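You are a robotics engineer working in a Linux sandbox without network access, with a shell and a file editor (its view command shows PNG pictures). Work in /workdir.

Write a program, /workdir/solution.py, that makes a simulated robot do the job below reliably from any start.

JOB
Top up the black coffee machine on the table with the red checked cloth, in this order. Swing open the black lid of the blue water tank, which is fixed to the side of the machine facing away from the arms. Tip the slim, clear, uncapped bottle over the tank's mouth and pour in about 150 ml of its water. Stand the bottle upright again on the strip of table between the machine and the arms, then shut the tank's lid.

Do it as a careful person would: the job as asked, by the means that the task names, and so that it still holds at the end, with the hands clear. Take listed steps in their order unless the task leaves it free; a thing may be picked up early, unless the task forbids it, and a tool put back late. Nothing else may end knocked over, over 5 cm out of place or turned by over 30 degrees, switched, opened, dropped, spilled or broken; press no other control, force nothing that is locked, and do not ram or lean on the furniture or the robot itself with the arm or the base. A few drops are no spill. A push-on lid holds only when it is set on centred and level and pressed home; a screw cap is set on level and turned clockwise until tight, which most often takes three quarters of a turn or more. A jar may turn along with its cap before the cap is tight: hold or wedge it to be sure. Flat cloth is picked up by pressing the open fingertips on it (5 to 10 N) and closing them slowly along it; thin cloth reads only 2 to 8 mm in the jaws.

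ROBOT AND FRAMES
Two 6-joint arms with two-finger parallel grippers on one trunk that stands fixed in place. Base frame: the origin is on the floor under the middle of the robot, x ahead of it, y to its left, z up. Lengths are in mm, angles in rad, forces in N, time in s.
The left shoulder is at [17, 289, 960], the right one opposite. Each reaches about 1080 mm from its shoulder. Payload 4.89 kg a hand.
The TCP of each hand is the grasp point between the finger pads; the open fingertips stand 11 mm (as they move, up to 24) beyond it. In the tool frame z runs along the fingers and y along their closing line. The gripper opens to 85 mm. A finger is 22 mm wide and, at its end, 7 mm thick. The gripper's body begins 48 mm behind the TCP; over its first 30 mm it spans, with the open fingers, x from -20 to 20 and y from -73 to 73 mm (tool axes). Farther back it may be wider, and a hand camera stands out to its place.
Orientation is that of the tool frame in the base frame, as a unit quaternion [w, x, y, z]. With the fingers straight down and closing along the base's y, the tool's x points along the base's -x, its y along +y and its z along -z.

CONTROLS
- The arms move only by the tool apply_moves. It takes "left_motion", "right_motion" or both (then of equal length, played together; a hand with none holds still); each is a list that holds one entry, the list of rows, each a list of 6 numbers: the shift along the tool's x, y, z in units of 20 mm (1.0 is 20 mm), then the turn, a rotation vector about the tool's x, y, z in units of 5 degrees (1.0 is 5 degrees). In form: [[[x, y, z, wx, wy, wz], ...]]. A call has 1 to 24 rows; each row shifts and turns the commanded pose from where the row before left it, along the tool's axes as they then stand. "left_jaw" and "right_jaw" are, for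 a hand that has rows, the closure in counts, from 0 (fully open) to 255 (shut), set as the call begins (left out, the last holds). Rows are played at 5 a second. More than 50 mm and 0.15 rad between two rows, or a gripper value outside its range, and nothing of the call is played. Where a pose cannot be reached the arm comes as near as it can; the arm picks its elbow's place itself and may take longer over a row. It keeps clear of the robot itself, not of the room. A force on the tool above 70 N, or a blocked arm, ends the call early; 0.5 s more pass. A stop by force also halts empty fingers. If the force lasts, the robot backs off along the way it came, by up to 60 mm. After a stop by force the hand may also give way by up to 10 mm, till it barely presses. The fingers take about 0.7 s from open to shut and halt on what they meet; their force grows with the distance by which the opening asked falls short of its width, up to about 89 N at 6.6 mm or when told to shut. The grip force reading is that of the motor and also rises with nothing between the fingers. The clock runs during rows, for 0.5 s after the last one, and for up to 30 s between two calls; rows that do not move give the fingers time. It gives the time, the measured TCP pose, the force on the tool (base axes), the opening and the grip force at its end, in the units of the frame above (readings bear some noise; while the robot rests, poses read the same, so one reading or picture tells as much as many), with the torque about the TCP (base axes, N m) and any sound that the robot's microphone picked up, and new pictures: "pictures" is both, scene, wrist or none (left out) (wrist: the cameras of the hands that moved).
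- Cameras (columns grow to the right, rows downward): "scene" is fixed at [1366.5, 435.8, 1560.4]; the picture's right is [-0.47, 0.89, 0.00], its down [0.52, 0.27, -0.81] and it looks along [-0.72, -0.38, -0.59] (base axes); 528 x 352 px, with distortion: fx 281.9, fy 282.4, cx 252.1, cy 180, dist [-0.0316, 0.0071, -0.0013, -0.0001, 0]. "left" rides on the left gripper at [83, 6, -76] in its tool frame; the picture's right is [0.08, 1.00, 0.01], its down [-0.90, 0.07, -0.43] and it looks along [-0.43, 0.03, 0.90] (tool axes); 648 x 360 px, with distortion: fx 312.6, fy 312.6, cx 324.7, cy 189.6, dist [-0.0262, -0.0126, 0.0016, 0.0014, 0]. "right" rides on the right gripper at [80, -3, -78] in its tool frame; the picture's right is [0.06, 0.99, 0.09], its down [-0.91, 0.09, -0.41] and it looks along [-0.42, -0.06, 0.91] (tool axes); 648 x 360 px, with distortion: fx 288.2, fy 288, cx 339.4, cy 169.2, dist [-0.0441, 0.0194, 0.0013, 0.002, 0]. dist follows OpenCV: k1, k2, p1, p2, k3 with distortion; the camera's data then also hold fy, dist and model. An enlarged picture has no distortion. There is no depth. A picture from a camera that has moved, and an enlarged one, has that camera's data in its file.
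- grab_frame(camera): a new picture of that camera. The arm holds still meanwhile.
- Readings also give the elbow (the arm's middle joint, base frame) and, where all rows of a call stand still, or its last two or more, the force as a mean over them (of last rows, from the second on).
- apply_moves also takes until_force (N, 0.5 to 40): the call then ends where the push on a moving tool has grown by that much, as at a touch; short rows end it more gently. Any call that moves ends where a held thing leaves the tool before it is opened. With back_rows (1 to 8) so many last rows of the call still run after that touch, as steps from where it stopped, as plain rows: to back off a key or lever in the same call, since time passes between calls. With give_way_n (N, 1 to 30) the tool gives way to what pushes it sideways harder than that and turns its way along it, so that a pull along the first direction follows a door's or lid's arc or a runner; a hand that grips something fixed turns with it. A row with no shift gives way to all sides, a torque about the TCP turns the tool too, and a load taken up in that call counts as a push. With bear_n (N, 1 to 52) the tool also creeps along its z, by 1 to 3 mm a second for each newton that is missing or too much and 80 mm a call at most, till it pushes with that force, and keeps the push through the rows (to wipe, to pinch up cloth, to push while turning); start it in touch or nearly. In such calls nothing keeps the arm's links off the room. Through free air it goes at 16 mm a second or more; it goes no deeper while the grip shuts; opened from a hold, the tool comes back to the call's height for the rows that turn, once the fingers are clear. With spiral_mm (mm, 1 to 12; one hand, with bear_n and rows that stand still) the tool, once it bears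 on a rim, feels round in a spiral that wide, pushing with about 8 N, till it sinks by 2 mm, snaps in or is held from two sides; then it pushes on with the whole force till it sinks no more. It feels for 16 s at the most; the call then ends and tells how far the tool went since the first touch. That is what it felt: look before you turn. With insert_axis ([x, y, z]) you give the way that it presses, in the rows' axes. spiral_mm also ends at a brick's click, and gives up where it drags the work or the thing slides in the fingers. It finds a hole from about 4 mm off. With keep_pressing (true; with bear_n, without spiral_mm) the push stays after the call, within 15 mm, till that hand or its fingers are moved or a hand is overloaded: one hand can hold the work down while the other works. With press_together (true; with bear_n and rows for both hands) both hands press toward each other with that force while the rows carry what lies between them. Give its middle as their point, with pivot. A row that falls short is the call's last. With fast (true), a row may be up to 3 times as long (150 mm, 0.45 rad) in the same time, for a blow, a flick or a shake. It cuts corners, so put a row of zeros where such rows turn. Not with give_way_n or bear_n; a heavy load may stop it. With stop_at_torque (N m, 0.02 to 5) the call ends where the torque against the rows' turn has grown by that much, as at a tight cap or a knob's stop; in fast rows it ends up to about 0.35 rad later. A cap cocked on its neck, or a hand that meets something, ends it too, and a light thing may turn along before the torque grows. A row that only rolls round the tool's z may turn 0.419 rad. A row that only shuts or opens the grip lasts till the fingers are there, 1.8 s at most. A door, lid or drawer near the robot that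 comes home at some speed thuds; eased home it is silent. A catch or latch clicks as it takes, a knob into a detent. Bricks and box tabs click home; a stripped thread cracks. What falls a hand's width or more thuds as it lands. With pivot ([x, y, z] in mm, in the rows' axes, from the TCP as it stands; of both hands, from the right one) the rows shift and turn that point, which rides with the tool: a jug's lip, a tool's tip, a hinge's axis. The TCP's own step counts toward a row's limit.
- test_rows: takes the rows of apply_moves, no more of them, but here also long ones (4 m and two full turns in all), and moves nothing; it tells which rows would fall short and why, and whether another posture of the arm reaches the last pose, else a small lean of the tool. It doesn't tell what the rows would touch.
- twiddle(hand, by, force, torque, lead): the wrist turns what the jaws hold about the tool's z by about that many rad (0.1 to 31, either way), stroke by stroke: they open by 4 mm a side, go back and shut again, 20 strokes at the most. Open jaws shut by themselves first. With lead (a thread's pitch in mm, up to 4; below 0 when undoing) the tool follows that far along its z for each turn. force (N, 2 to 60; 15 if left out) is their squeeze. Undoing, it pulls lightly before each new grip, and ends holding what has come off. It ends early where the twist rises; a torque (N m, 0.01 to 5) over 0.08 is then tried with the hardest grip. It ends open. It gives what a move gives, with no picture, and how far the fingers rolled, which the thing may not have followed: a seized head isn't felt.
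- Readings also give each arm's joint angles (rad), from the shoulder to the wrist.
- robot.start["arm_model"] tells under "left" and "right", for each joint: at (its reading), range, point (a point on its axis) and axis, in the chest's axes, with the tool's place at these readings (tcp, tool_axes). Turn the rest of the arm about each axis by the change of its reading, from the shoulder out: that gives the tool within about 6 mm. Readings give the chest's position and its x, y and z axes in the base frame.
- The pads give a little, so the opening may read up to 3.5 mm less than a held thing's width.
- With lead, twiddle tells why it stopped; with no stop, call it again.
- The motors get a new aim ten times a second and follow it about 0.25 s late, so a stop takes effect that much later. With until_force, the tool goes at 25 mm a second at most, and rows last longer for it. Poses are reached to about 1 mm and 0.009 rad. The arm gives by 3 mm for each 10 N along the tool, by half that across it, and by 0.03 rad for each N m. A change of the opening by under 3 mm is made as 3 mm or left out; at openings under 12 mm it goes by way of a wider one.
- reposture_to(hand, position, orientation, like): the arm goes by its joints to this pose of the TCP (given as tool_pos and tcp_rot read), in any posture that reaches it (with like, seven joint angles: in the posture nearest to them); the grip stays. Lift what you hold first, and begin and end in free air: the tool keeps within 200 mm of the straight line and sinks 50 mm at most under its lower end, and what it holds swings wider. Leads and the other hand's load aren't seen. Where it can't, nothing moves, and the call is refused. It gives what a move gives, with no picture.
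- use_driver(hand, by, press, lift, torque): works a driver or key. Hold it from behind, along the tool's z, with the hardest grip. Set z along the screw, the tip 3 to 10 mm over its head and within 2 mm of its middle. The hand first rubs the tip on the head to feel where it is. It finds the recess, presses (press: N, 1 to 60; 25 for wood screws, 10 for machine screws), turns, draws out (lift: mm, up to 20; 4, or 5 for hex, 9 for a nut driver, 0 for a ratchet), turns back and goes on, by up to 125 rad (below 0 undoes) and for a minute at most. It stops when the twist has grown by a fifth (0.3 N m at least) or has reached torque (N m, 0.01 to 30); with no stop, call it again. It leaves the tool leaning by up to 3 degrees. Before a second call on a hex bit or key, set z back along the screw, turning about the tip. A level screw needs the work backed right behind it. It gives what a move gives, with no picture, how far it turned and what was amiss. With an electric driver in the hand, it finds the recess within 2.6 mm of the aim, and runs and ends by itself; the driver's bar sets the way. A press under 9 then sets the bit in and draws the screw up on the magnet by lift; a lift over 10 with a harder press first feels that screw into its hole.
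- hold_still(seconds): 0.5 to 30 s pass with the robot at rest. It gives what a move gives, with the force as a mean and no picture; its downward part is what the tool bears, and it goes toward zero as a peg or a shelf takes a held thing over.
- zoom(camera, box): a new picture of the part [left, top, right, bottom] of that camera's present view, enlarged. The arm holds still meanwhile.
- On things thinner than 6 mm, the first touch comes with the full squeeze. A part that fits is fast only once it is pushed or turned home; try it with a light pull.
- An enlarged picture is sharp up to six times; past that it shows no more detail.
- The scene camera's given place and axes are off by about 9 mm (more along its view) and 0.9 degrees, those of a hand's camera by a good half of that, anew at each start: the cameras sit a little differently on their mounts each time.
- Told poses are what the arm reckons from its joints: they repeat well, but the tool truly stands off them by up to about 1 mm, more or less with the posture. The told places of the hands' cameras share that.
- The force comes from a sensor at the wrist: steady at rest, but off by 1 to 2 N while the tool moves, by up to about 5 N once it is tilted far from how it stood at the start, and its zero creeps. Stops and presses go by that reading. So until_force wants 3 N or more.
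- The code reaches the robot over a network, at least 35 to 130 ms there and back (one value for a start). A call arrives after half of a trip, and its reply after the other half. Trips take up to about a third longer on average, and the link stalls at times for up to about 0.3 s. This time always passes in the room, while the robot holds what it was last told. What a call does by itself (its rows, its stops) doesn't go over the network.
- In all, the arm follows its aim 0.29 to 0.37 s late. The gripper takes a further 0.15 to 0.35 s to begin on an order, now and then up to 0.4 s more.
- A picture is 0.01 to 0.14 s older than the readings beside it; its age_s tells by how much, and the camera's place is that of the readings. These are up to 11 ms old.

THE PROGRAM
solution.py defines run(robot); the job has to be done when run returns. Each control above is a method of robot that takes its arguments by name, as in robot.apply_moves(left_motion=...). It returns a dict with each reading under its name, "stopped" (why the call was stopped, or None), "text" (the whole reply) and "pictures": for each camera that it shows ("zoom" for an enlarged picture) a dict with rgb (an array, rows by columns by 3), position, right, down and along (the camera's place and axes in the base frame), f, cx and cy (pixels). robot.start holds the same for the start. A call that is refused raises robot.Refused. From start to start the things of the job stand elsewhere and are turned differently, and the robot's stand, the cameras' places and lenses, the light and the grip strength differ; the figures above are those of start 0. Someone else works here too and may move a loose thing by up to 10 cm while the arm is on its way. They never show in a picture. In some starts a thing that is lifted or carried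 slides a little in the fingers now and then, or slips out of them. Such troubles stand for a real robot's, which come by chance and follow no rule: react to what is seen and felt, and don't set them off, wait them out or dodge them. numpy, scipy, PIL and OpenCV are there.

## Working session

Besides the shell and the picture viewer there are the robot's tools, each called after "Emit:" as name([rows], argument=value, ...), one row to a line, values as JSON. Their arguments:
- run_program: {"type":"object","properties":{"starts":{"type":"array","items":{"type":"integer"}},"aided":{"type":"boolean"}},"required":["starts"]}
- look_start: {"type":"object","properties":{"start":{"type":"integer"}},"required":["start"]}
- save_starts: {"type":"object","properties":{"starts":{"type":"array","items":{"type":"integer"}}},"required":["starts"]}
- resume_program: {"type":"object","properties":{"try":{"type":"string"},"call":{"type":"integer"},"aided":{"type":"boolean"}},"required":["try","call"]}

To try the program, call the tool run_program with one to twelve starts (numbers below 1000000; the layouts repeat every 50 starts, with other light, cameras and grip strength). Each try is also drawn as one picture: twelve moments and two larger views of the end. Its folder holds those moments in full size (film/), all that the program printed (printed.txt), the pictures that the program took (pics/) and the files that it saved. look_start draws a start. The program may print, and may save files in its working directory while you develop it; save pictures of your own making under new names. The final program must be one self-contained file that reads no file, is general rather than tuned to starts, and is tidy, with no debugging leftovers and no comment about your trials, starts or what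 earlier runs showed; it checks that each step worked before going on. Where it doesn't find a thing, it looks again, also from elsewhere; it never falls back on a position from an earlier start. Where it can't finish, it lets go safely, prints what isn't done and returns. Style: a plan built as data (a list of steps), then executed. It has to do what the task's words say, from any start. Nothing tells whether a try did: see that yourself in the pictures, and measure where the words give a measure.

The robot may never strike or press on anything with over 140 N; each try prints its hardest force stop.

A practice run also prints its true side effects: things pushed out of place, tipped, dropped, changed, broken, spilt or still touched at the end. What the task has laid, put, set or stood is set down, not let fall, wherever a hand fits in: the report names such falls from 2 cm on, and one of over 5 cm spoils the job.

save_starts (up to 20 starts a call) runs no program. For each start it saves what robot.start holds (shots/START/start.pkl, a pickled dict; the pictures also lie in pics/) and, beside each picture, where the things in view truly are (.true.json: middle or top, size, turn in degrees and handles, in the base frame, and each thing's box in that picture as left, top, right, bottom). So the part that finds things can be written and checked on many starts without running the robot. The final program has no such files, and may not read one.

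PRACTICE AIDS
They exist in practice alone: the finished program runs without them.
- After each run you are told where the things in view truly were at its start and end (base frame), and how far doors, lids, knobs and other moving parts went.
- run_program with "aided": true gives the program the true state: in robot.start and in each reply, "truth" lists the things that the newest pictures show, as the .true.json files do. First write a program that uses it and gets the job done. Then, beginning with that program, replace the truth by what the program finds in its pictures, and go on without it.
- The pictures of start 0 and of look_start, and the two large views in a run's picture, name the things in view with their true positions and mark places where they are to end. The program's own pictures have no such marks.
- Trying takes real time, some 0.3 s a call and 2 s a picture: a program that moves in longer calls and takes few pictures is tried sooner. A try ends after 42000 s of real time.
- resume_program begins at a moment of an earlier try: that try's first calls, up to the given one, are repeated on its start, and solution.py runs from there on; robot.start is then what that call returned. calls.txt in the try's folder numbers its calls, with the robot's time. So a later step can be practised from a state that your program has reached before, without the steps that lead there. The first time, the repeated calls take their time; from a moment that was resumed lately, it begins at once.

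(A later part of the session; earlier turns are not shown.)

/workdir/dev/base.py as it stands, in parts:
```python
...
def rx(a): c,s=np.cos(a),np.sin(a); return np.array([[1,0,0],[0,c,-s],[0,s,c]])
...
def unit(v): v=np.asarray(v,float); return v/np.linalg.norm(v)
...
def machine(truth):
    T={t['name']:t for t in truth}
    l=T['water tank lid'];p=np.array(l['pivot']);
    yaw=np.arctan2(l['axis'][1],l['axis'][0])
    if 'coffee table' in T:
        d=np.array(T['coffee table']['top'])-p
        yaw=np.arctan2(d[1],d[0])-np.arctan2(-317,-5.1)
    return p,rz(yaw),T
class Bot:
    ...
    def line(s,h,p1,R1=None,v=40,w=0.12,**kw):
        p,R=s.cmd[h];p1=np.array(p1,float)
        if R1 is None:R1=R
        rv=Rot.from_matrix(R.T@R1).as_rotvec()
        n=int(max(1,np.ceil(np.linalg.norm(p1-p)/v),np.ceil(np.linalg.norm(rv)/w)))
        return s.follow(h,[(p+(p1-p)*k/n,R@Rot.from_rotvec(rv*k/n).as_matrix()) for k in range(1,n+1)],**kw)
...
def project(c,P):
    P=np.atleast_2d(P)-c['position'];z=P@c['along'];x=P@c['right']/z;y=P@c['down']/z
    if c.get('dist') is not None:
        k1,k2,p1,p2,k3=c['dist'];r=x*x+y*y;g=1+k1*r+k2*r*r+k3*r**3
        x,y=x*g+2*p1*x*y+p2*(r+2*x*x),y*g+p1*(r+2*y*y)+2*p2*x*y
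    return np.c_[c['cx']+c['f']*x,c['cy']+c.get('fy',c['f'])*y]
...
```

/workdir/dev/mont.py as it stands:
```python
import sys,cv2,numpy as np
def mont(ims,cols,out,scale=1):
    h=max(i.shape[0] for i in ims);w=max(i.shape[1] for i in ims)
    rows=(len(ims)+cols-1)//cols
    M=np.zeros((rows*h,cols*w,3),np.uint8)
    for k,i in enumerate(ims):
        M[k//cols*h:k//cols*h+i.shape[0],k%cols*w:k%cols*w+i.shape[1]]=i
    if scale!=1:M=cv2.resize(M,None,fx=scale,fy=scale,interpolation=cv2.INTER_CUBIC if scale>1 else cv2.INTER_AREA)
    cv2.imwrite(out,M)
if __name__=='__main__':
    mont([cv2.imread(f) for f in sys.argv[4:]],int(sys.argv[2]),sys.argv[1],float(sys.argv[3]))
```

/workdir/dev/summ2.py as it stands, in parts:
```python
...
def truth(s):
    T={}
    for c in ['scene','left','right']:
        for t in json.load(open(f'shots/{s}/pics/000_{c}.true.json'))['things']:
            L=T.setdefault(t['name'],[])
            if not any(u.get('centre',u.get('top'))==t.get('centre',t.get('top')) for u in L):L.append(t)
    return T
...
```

Emit:
run_program(starts=[0], aided=true)

```text
start 0: the program ran to its end; ended at 16 s after 23 calls; force stops 0; side effects: none; picture: runs/004_start0/film.png
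truly, at the start (base frame, mm): water tank lid middle [650.0, 189.0, 1077.0], turned to 13.5 degrees (shut 0.0, open 80.0); soda bottle middle [654.0, -189.0, 820.0], turned 140.0 degrees; coffee machine water tank middle [653.0, 185.0, 926.0], turned -56.0 degrees; coffee table top [831.0, -142.0, 723.0], turned -146.0 degrees; paper cup middle [658.0, 49.0, 1237.0], turned 177.0 degrees; paper cup middle [658.0, 49.0, 1203.0], turned 177.0 degrees; paper cup middle [658.0, 49.0, 1169.0], turned 177.0 degrees; paper cup middle [658.0, 49.0, 1134.0], turned 177.0 degrees; capsule flap middle [604.0, -24.0, 1032.0], turned to -0.0 degrees (shut 0.0, open 85.0); paper cup middle [717.0, -37.0, 1134.0], turned 177.0 degrees; paper cup middle [719.0, 97.0, 1237.0], turned 177.0 degrees; paper cup middle [719.0, 97.0, 1203.0], turned 177.0 degrees; paper cup middle [719.0, 97.0, 1169.0], turned 177.0 degrees; small coffee button middle [697.0, -75.0, 1033.0], slid to -0.0 (shut 0.0, open 4.0); paper cup middle [719.0, 97.0, 1134.0], turned 177.0 degrees
truly, at the end (base frame, mm): water tank lid middle [650.0, 189.0, 1077.0], turned to 13.5 degrees (shut 0.0, open 80.0); soda bottle middle [654.0, -189.0, 820.0], turned 140.0 degrees; coffee machine water tank middle [653.0, 185.0, 926.0], turned -56.0 degrees; coffee table top [831.0, -142.0, 723.0], turned -146.0 degrees; paper cup middle [658.0, 49.0, 1134.0], turned 177.0 degrees; paper cup middle [658.0, 49.0, 1169.0], turned 177.0 degrees; paper cup middle [658.0, 49.0, 1203.0], turned 177.0 degrees; paper cup middle [658.0, 49.0, 1237.0], turned 177.0 degrees; paper cup middle [719.0, 97.0, 1134.0], turned 177.0 degrees; paper cup middle [719.0, 97.0, 1169.0], turned 177.0 degrees; paper cup middle [719.0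, 97.0, 1203.0], turned 177.0 degrees; capsule flap middle [604.0, -24.0, 1032.0], turned to -0.0 degrees (shut 0.0, open 85.0); paper cup middle [719.0, 97.0, 1237.0], turned 177.0 degrees; hot water button middle [697.0, -75.0, 953.0], slid to -0.0 (shut 0.0, open 4.0); large coffee button middle [697.0, -75.0, 993.0], slid to -0.0 (shut 0.0, open 4.0); paper cup middle [717.0, -37.0, 1134.0], turned 177.0 degrees
truly, parts that move: water tank lid turns from 0 (shut) to 80 (open) degrees: 13.5 at the start, 13.5 to 13.5 on the way, 13.5 at the end; capsule flap turns from 0 (shut) to 85 (open) degrees: -0 at the start, -0 to -0 on the way, -0 at the end; small coffee button slides from 0 (shut) to 4 (open) mm: -0 at the start, -0 to -0 on the way, -0 at the end; large coffee button slides from 0 (shut) to 4 (open) mm: -0 at the start, -0 to -0 on the way, -0 at the end; hot water button slides from 0 (shut) to 4 (open) mm: -0 at the start, -0 to -0 on the way, -0 at the end
[{'name': 'water tank lid', 'centre': [650.0, 189.0, 1077.0], 'handles': [[608.0, 248.0, 1095.0]], 'moves': 'turns', 'axis': [0.83, 0.56, 0.0], 'pivot': [657.0, 123.0, 1070.0], 'now': 13.5, 'shut_open': [0.0, 80.0]}, {'name': 'soda bottle', 'centre': [654.0, -189.0, 820.0], 'size': [80.0, 76.0, 195.0], 'yaw': 140.0, 'tilt': 0, 'foot_top_z': [723.0, 918.0]}, {'name': 'coffee machine water tank', 'centre': [653.0, 185.0, 926.0], 'size': [116.0, 174.0, 255.0], 'yaw': -56.0, 'tilt': 0, 'foot_top_z': [798.0, 1053.0]}, {'name': 'coffee table', 'top': [831.0, -142.0, 723.0], 'size': [480.0, 120.0], 'yaw': -146.0}, {'name': 'paper cup', 'centre': [658.0, 49.0, 1134.0], 'size': [71.0, 68.0, 85.0], 'yaw': 177.0, 'tilt': 180, 'foot_top_z': [1091.0, 1177.0]}, {'name': 'paper cup', 'centre': [658.0, 49.0, 1169.0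], 'size': [71.0, 68.0, 85.0], 'yaw': 177.0, 'tilt': 180, 'foot_top_z': [1126.0, 1211.0]}, {'name': 'paper cup', 'centre': [658.0, 49.0, 1203.0], 'size': [71.0, 68.0, 85.0], 'yaw': 177.0, 'tilt': 180, 'foot_top_z': [1160.0, 1246.0]}, {'name': 'paper cup', 'centre': [658.0, 49.0, 1237.0], 'size': [71.0, 68.0, 85.0], 'yaw': 177.0, 'tilt': 180, 'foot_top_z': [1195.0, 1280.0]}, {'name': 'paper cup', 'centre': [719.0, 97.0, 1134.0], 'size': [71.0, 68.0, 85.0], 'yaw': 177.0, 'tilt': 180, 'foot_top_z': [1091.0, 1177.0]}, {'name': 'paper cup', 'centre': [719.0, 97.0, 1169.0], 'size': [71.0, 68.0, 85.0], 'yaw': 177.0, 'tilt': 180, 'foot_top_z': [1126.0, 1211.0]}, {'name': 'paper cup', 'centre': [719.0, 97.0, 1203.0], 'size': [71.0, 68.0, 85.0], 'yaw': 177.0, 'tilt': 180, 'foot_top_z': [1160.0, 1246.0]}, {'name': 'capsule flap', 'centre': [604.0, -24.0, 1032.0], 'handles': [[563.0, -52.0, 1032.0]], 'moves': 'turns', 'axis': [-0.56, 0.83, 0.0], 'pivot': [640.0, 0.0, 1032.0], 'now': -0.0, 'shut_open': [0.0, 85.0]}, {'name': 'paper cup', 'centre': [719.0, 97.0, 1237.0], 'size': [71.0, 68.0, 85.0], 'yaw': 177.0, 'tilt': 180, 'foot_top_z': [1195.0, 1280.0]}, {'name': 'hot water button', 'centre': [697.0, -75.0, 953.0], 'handles': [[695.0, -77.0, 953.0]], 'moves': 'slides', 'axis': [0.83, 0.56, 0.0], 'now': -0.0, 'shut_open': [0.0, 4.0]}, {'name': 'large coffee button', 'centre': [697.0, -75.0, 993.0], 'handles': [[695.0, -77.0, 993.0]], 'moves': 'slides', 'axis': [0.83, 0.56, 0.0], 'now': -0.0, 'shut_open': [0.0, 4.0]}, {'name': 'paper cup', 'centre': [717.0, -37.0, 1134.0], 'size': [71.0, 68.0, 85.0], 'yaw': 177.0, 'tilt': 0, 'foot_top_z': [1091.0, 1177.0]}], 'pictures': {}}
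```

```bash
cd /workdir && ls -R runs/004_start0; cut -c1-900 runs/004_start0/printed.txt | head -120; cat runs/004_start0/calls.txt | cut -c1-200
```

```text
runs/004_start0:
000_zoomscene.pkl
001_zoomscene.pkl
002_left.pkl
003_zoomleft.pkl
004_scene.pkl
005_left.pkl
006_zoomleft.pkl
007_scene.pkl
008_left.pkl
009_zoomleft.pkl
010_scene.pkl
011_right.pkl
012_zoomright.pkl
013_scene.pkl
014_right.pkl
015_zoomright.pkl
016_scene.pkl
calls.txt
film
film.png
pics
printed.txt
solution.py

runs/004_start0/film:
00_0s.png
01_2s.png
02_2s.png
03_5s.png
04_5s.png
05_8s.png
06_8s.png
07_12s.png
08_12s.png
09_14s.png
10_14s.png
11_16s.png

runs/004_start0/pics:
000_left.json
000_left.png
000_right.json
000_right.png
000_scene.json
000_scene.png
001_zoom.json
001_zoom.png
002_zoom.json
002_zoom.png
004_left.json
004_left.png
005_zoom.json
005_zoom.png
006_scene.json
006_scene.png
008_left.json
008_left.png
009_zoom.json
009_zoom.png
010_scene.json
010_scene.png
012_left.json
012_left.png
013_zoom.json
013_zoom.png
014_scene.json
014_scene.png
016_right.json
016_right.png
017_zoom.json
017_zoom.png
018_scene.json
018_scene.png
020_right.json
020_right.png
021_zoom.json
021_zoom.png
022_scene.json
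022_scene.png
/workdir/runs/004_start0
{'position': array([1366.5,  435.8, 1560.4]), 'right': array([-0.465,  0.885,  0.   ]), 'down': array([ 0.519,  0.273, -0.81 ]), 'along': array([-0.717, -0.377, -0.587]), 'f': 1107.5, 'cx': 122.3, 'cy': 232.0, 'age_s': 0.038, 'rgb': (354, 528, 3)}
left [ 0.255 -0.262  1.56   1.687  1.634  0.153]
t: 1.7
left_tool_pos: [466.6, 192.0, 1290.7]
left_tcp_rot: [0.195, 0.044, 0.98, -0.009]
left_force: [-0.5, -0.1, 0.9]
left_moment: [0.02, -0.05, -0.01]
left_width: 85.1
left_gripper_force: 0.2
left_joint angles: [0.253, -0.264, 0.0, 1.56, 1.686, 1.634, 0.154]
left_elbow: [-48.8, 441.2, 1370.0]
right_tool_pos: [373.4, -105.7, 1310.2]
right_tcp_rot: [0.0, 0.0, 1.0, 0.0]
right_force: [0.1, 0.1, 0.0]
right_moment: [-0.01, 0.01, 0.0]
right_width: 85.1
right_gripper_force: 0.1
right_joint angles: [0.48, -0.073, 0.0, 1.199, 1.126, 1.571, 0.48]
right_elbow: [28.9, -428.0, 1384.0]
left joints allow a turn about the tool's z of: [3.142, -2.793]
chest position: [0.1, 0.1, 960.1]
chest axes: [[1.0, 0.0, 0.0], [0.0, 1.0, 0.0], [0.0, 0.0, 1.0]]
left [-0.319 -0.181  1.592  1.546  1.073 -1.294]
t: 4.3
left_tool_pos: [554.5, 321.1, 1243.5]
left_tcp_rot: [0.223, 0.466, 0.847, -0.122]
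left_force: [-0.7, -0.6, 0.2]
left_moment: [0.1, -0.09, 0.07]
left_width: 85.1
left_gripper_force: 0.1
left_joint angles: [-0.319, -0.182, 0.0, 1.592, 1.548, 1.075, -1.292]
left_elbow: [-11.1, 389.0, 1378.0]
right_tool_pos: [373.4, -105.6, 1310.2]
right_tcp_rot: [0.0, -0.001, 1.0, 0.0]
right_force: [-0.1, 0.0, 0.1]
right_moment: [0.01, -0.01, 0.01]
right_width: 85.1
right_gripper_force: 0.0
right_joint angles: [0.48, -0.073, 0.0, 1.199, 1.126, 1.571, 0.48]
right_elbow: [28.9, -428.0, 1384.0]
left joints allow a turn about the tool's z of: [1.745, -4.363]
chest position: [0.2, 0.2, 960.1]
chest axes: [[1.0, 0.0, 0.0], [0.0, 1.0, -0.0001], [0.0, 0.0001, 1.0]]
left [ 0.472 -0.266  2.204  2.703  2.047  0.445]
t: 8.2
left_tool_pos: [472.9, 183.4, 1143.4]
left_tcp_rot: [0.423, -0.077, 0.902, 0.034]
left_force: [-1.9, 0.0, 0.8]
left_moment: [0.03, -0.08, 0.01]
left_width: 85.1
left_gripper_force: 0.1
left_joint angles: [0.471, -0.265, 0.0, 2.204, 2.705, 2.046, 0.447]
left_elbow: [-43.0, 464.0, 1369.9]
right_tool_pos: [373.2, -105.6, 1310.2]
right_tcp_rot: [0.0, -0.001, 1.0, 0.0]
right_force: [-0.3, -0.3, 0.0]
right_moment: [0.04, -0.04, 0.0]
right_width: 85.1
right_gripper_force: 0.1
right_joint angles: [0.48, -0.073, 0.0, 1.199, 1.126, 1.571, 0.48]
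right_elbow: [28.9, -428.0, 1384.0]
left joints allow a turn about the tool's z of: [3.491, -2.618]
chest position: [0.0, 0.1, 960.1]
chest axes: [[1.0, 0.0, 0.0001], [0.0, 1.0, 0.0], [-0.0001, 0.0, 1.0]]
right [-0.286  0.458  1.116  1.054  1.142 -0.302]
t: 11.6
left_tool_pos: [473.1, 183.2, 1143.2]
left_tcp_rot: [0.422, -0.076, 0.903, 0.034]
left_force: [-2.1, -0.2, 0.9]
left_moment: [0.02, -0.1, 0.0]
left_width: 85.1
left_gripper_force: 0.1
left_joint angles: [0.471, -0.267, 0.0, 2.204, 2.705, 2.044, 0.445]
left_elbow: [-43.0, 464.0, 1369.9]
right_tool_pos: [660.1, -353.0, 1099.2]
right_tcp_rot: [-0.183, 0.048, 0.944, 0.269]
right_force: [-0.2, 0.0, -1.8]
right_moment: [0.12, 0.07, -0.02]
right_width: 85.1
right_gripper_force: 0.1
right_joint angles: [-0.286, 0.459, 0.0, 1.115, 1.051, 1.143, -0.302]
right_elbow: [242.0, -466.0, 1340.9]
right joints allow a turn about the tool's z of: [3.316, -2.618]
chest position: [0.1, -0.1, 960.1]
chest axes: [[1.0, -0.0001, 0.0], [0.0001, 1.0, 0.0001], [0.0, -0.0001, 1.0]]
right [-0.455  0.666  1.405  1.117  0.834 -0.904]
t: 13.6
left_tool_pos: [472.9, 183.5, 1143.2]
left_tcp_rot: [0.422, -0.076, 0.903, 0.034]
left_force: [-2.0, -0.2, 0.5]
left_moment: [0.03, -0.14, 0.02]
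left_width: 85.1
left_gripper_force: 0.0
left_joint angles: [0.469, -0.267, 0.0, 2.204, 2.705, 2.044, 0.445]
left_elbow: [-43.0, 464.0, 1369.9]
right_tool_pos: [655.0, -381.9, 920.9]
right_tcp_rot: [-0.132, -0.022, 0.844, 0.519]
right_force: [-0.5, 0.0, -2.2]
right_moment: [0.23, 0.03, -0.09]
right_width: 85.1
right_gripper_force: 0.1
right_joint angles: [-0.457, 0.663, 0.0, 1.41, 1.119, 0.833, -0.904]
right_elbow: [297.9, -528.9, 1295.1]
right joints allow a turn about the tool's z of: [3.84, -2.094]
chest position: [0.1, 0.0, 960.1]
chest axes: [[1.0, -0.0001, 0.0], [0.0001, 1.0, 0.0], [0.0, 0.0, 1.0]]
{'stopped': None, 'text': 't: 16.4\nleft_tool_pos: [473.0, 183.5, 1143.2]\nleft_tcp_rot: [0.422, -0.076, 0.903, 0.034]\nleft_force: [-1.9, -0.4, 0.7]\nleft_mean force: [-2.09, -0.25, 0.56]\nleft_moment: [0.05, -0.11, 0.05]\nleft_width: 85.1\nleft_gripper_force: 0.1\nleft_joint angles: [0.471, -0.267, 0.0, 2.204, 2.705, 2.044, 0.445]\nleft_elbow: [-43.0, 464.0, 1369.9]\nright_tool_pos: [654.9, -382.0, 920.7]\nright_tcp_rot: [-0.132, -0.021, 0.845, 0.518]\nright_force: [-0.6, -0.2, -2.2]\nright_mean force: [-0.61, -0.12, -2.03]\nright_moment: [0.25, 0.03, -0.12]\nright_width: 85.1\nright_gripper_force: 0.0\nright_joint angles: [-0.457, 0.663, 0.0, 1.41, 1.122, 0.834, -0.901]\nright_elbow: [297.9, -528.9, 1295.1]\nchest position: [0.1, 0.1, 960.1]\nchest axes: [[1.0, 0.0, 0.0], [0.0, 1.0, 0.0], [0.0, 0.0, 1.0]]', 't': 16.4, 'left_tool_pos': [473.0, 183.5, 1143.2], 'left_tcp_rot': [0.422, -0
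1 0.1 s zoom
2 0.1 s zoom
3 1.7 s apply_moves
4 1.8 s grab_frame
5 1.9 s zoom
6 2.0 s grab_frame
7 4.3 s apply_moves
8 4.4 s grab_frame
9 4.5 s zoom
10 4.6 s grab_frame
11 8.2 s apply_moves
12 8.2 s grab_frame
13 8.3 s zoom
14 8.4 s grab_frame
15 11.6 s apply_moves
16 11.7 s grab_frame
17 11.7 s zoom
18 11.8 s grab_frame
19 13.6 s apply_moves
20 13.7 s grab_frame
21 13.7 s zoom
22 13.8 s grab_frame
23 16.4 s hold_still
```

View /workdir/runs/004_start0/film.png

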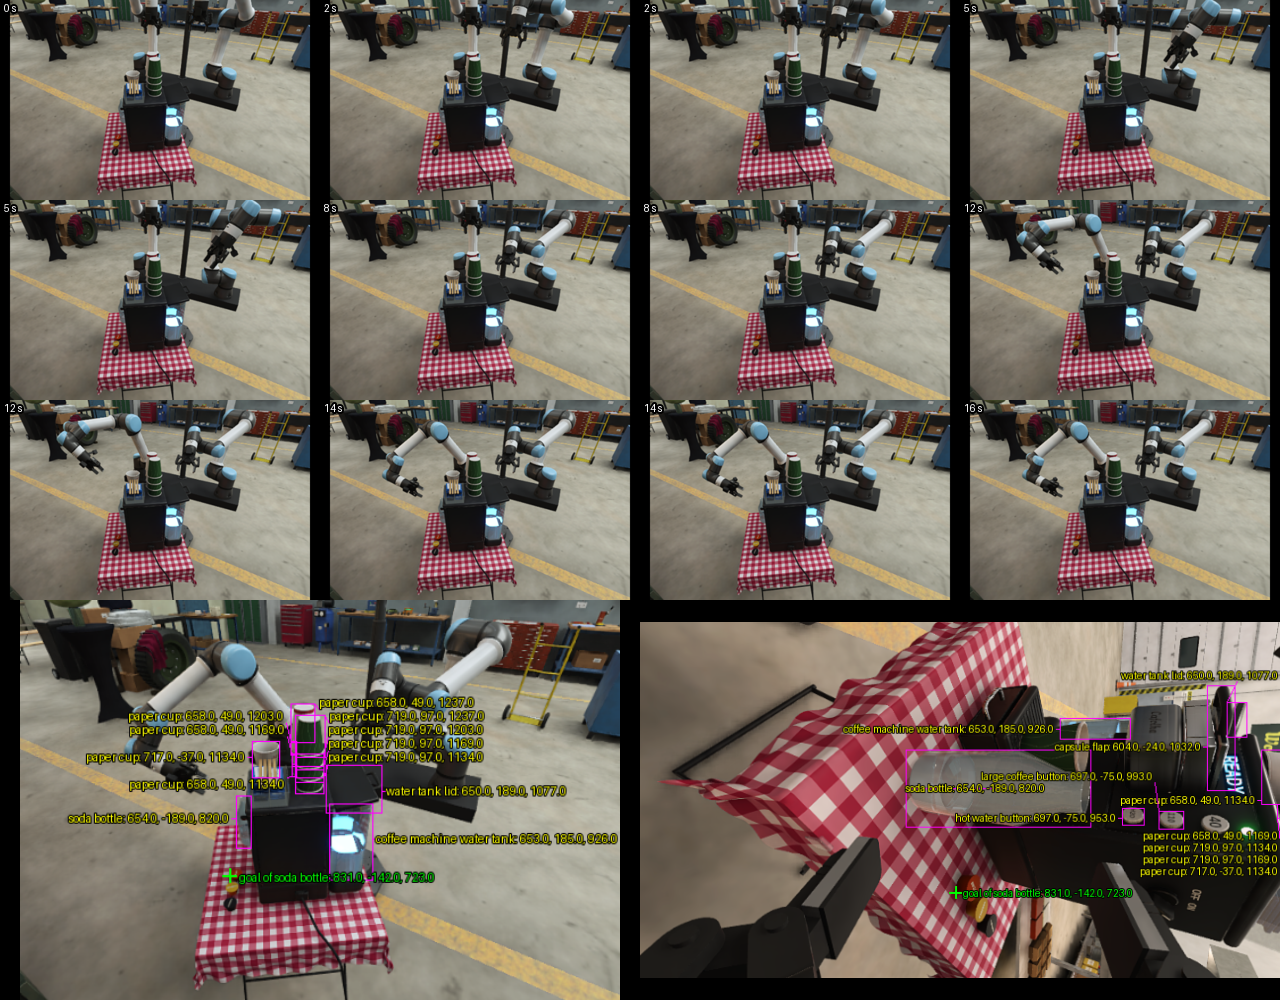

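```bash
cd /workdir && python3 dev/mont.py pics/a1.png 2 1.4 runs/004_start0/pics/{004_left,005_zoom,008_left,009_zoom,012_left,013_zoom}.png;  python3 dev/mont.py pics/a2.png 2 1.4 runs/004_start0/pics/{016_right,017_zoom,020_right,021_zoom,001_zoom,002_zoom}.png; cat runs/004_start0/pics/{004_left,005_zoom}.json
```

```text
{"position": [363.2, 205.7, 1330.0], "right": [0.0173, 0.9992, -0.0362], "down": [0.6689, 0.0154, 0.7432], "along": [0.7432, -0.037, -0.6681], "f": 312.6, "cx": 324.7, "cy": 189.6, "fy": 312.6, "dist": [-0.0262, -0.0126, 0.0016, 0.0014, 0], "model": "radial", "age_s": 0.039}{"position": [363.0, 205.7, 1329.9], "right": [0.0173, 0.9992, -0.0362], "down": [0.6682, 0.0154, 0.7439], "along": [0.7439, -0.037, -0.6673], "f": 462.4, "cx": 345.1, "cy": 187.0, "age_s": 0.028}
```

View /workdir/pics/a1.png

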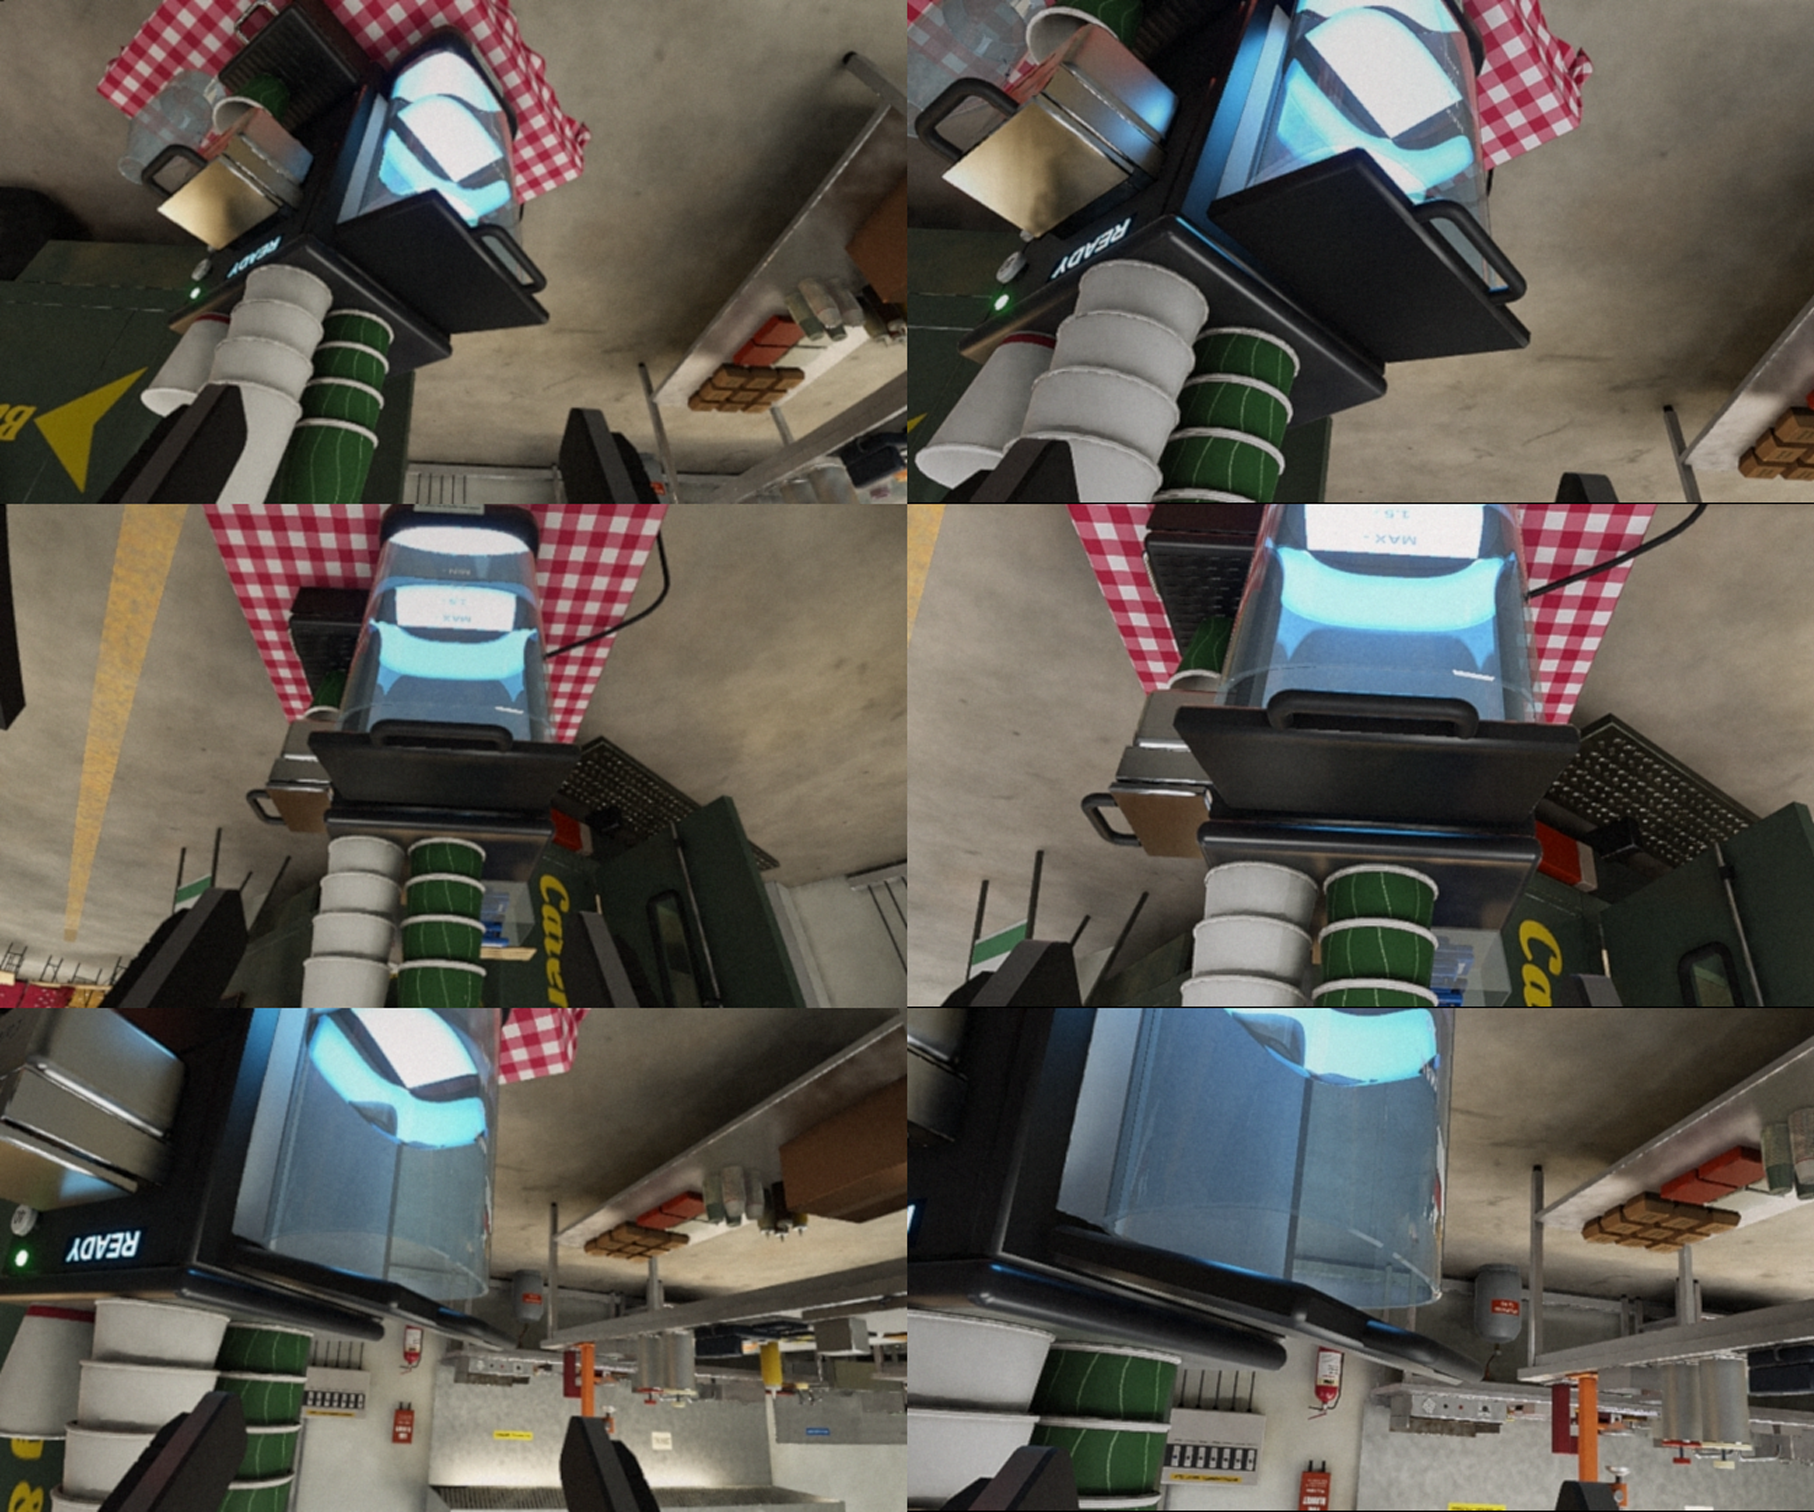

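View /workdir/pics/a2.png

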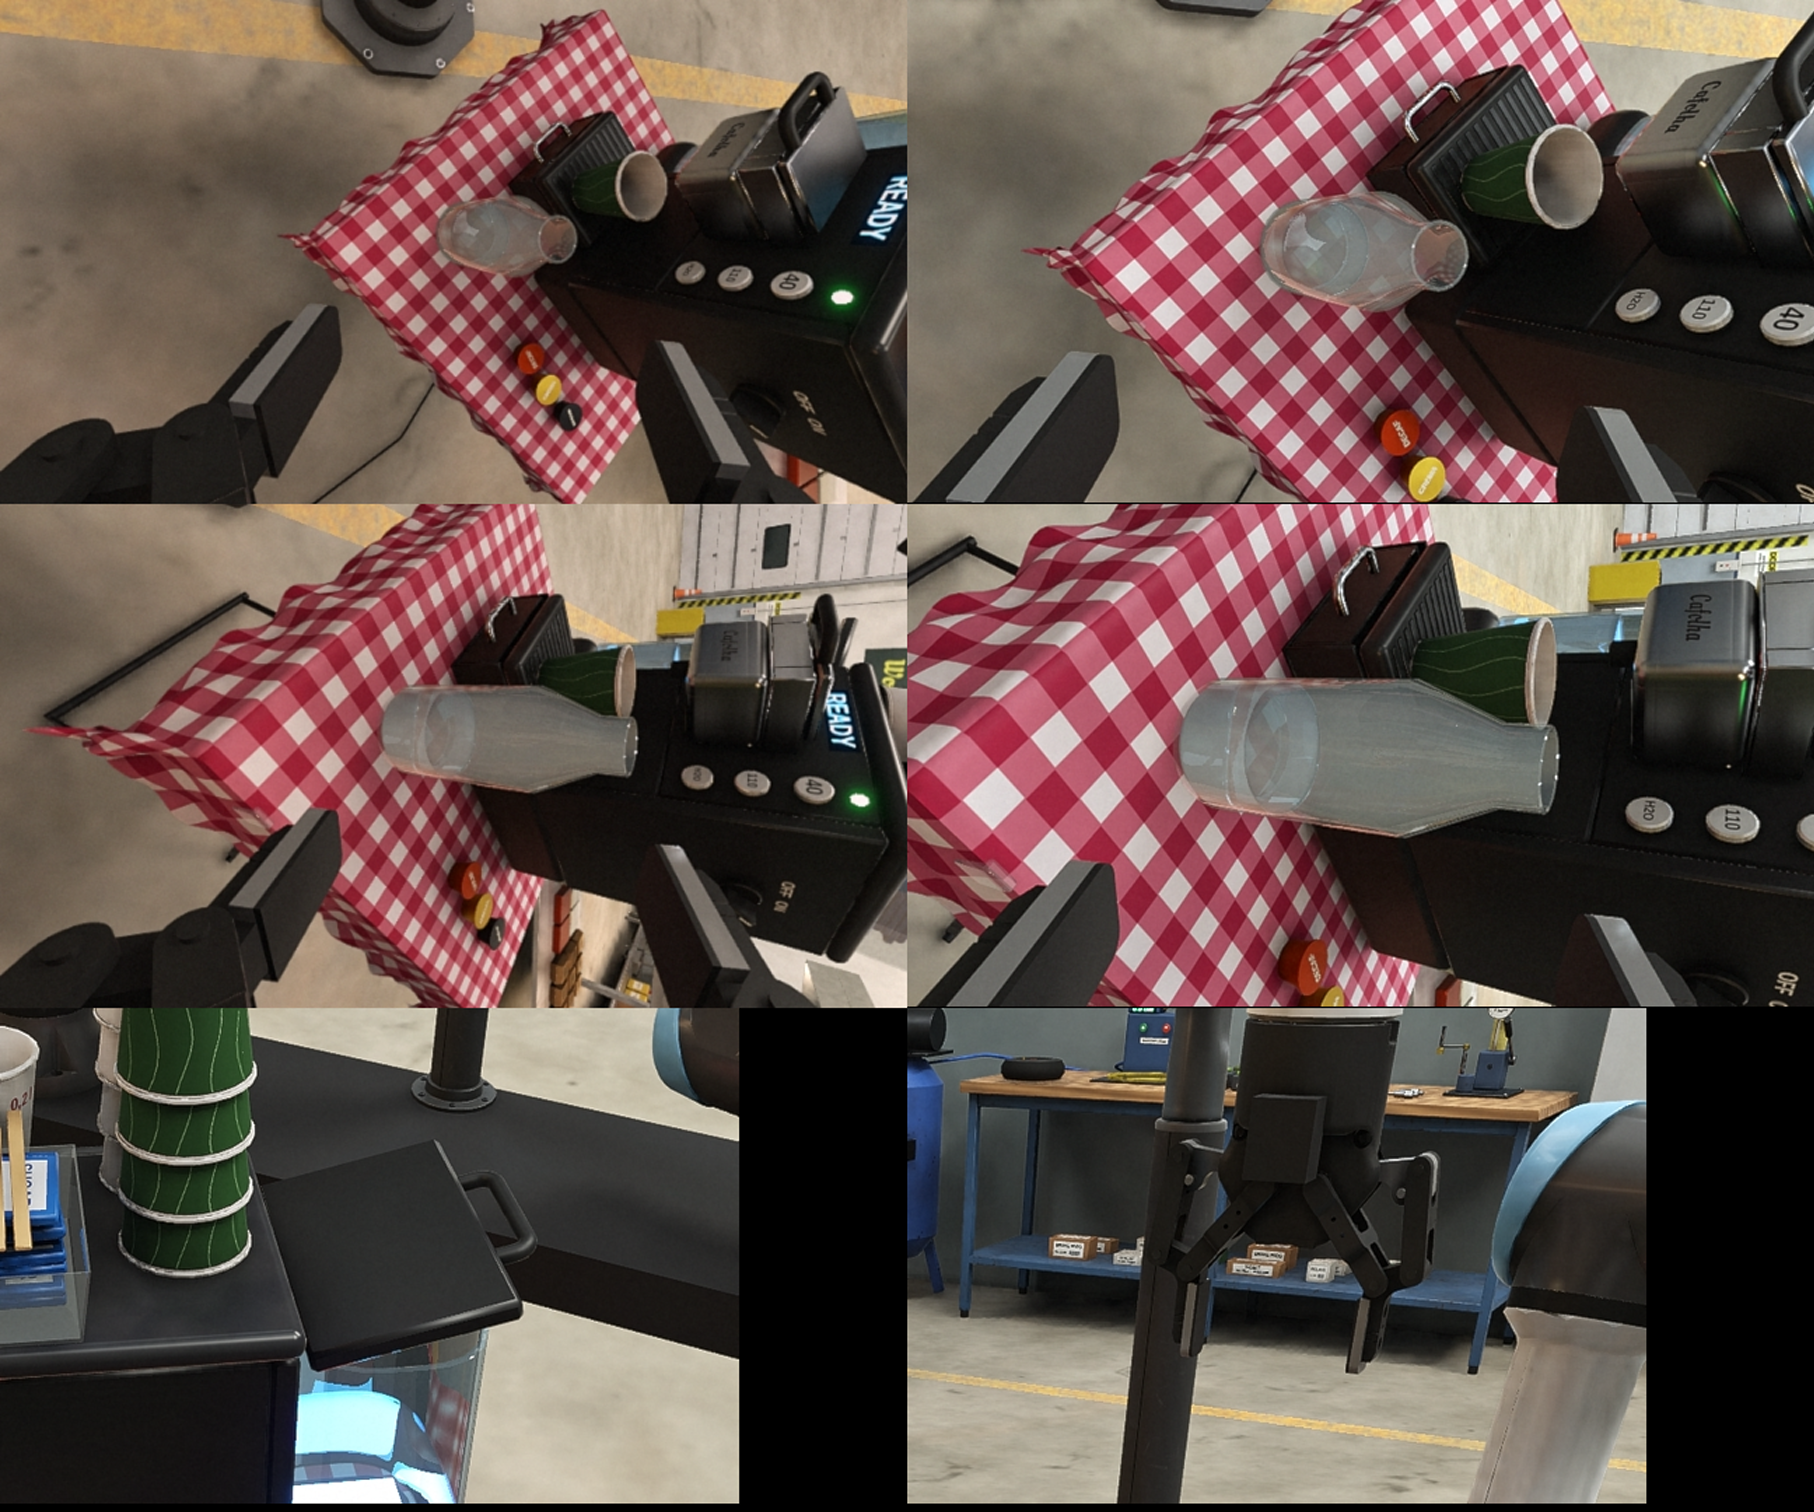

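```bash
cd /workdir && cat > dev/vis.py <<'E'
import sys;sys.path.insert(0,'/workdir/dev')
from base import *
from summ2 import truth
from mont import mont
def mach(s):
    T=truth(s);return machine([v[0] for v in T.values()])
def load(f):
    r=pickle.load(open(f,'rb'));return list(r['pictures'].values())[0]
def rect(c,o,u,v,ur,vr,res=1,grid=None):
    us=np.arange(ur[0],ur[1],res);vs=np.arange(vr[1],vr[0],-res)
    U,V=np.meshgrid(us,vs);P=np.array(o)+U[...,None]*np.array(u)+V[...,None]*np.array(v)
    px=project(c,P.reshape(-1,3)).reshape(*U.shape,2).astype(np.float32)
    im=cv2.remap(np.ascontiguousarray(c['rgb'][...,::-1]),px[...,0],px[...,1],cv2.INTER_CUBIC)
    if grid:
        ov=im.copy()
        for g in np.arange(np.ceil(ur[0]/grid)*grid,ur[1],grid):
            x=int(round((g-ur[0])/res));cv2.line(ov,(x,0),(x,im.shape[0]),(0,255,255),1);cv2.putText(im,'%d'%g,(x+2,12),0,.4,(0,255,0),1)
        for g in np.arange(np.ceil(vr[0]/grid)*grid,vr[1],grid):
            y=int(round((vr[1]-g)/res));cv2.line(ov,(0,y),(im.shape[1],y),(0,255,255),1);cv2.putText(im,'%d'%g,(2,y-2),0,.4,(0,255,0),1)
        im=cv2.addWeighted(im,.75,ov,.25,0)
    return im
E
python3 - <<'E'
import sys;sys.path.insert(0,'/workdir/dev')
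from vis import *
P,M,T=mach(0)
c=load('runs/004_start0/015_zoomright.pkl');o=np.array([654,-189,723.])
d=unit(np.r_[(o-c['position'])[:2],0]);u=np.cross(d,[0,0,1])
a=rect(c,o,u,[0,0,1],(-60,60),(-30,220),.3,20)
ims=[a]
c=load('runs/004_start0/012_zoomright.pkl')
d=unit(np.r_[(o-c['position'])[:2],0]);u=np.cross(d,[0,0,1])
ims.append(rect(c,o+[0,0,195],u,d,(-60,60),(-170,80),.3,20))
L=M@rx(13.5*D)
for f in ['000_zoomscene','003_zoomleft']:
    c=load(f'runs/004_start0/{f}.pkl')
    ims.append(rect(c,P+L@[0,0,-3],L[:,1],-L[:,0],(-20,160),(-150,100),.3,20))
cv2.imwrite('pics/a3.png',np.hstack(ims))
ims=[]
for s in (0,1,2,5,12,14):
    P,M,T=mach(s);d=pickle.load(open(f'shots/{s}/start.pkl','rb'))
    ims.append(rect(d['pictures']['left'],P+[0,0,-347.5],M[:,0],M[:,1],(-380,380),(-480,240),1.2,50))
mont(ims,3,'pics/a4.png')
E
```

```text
(no output)
```

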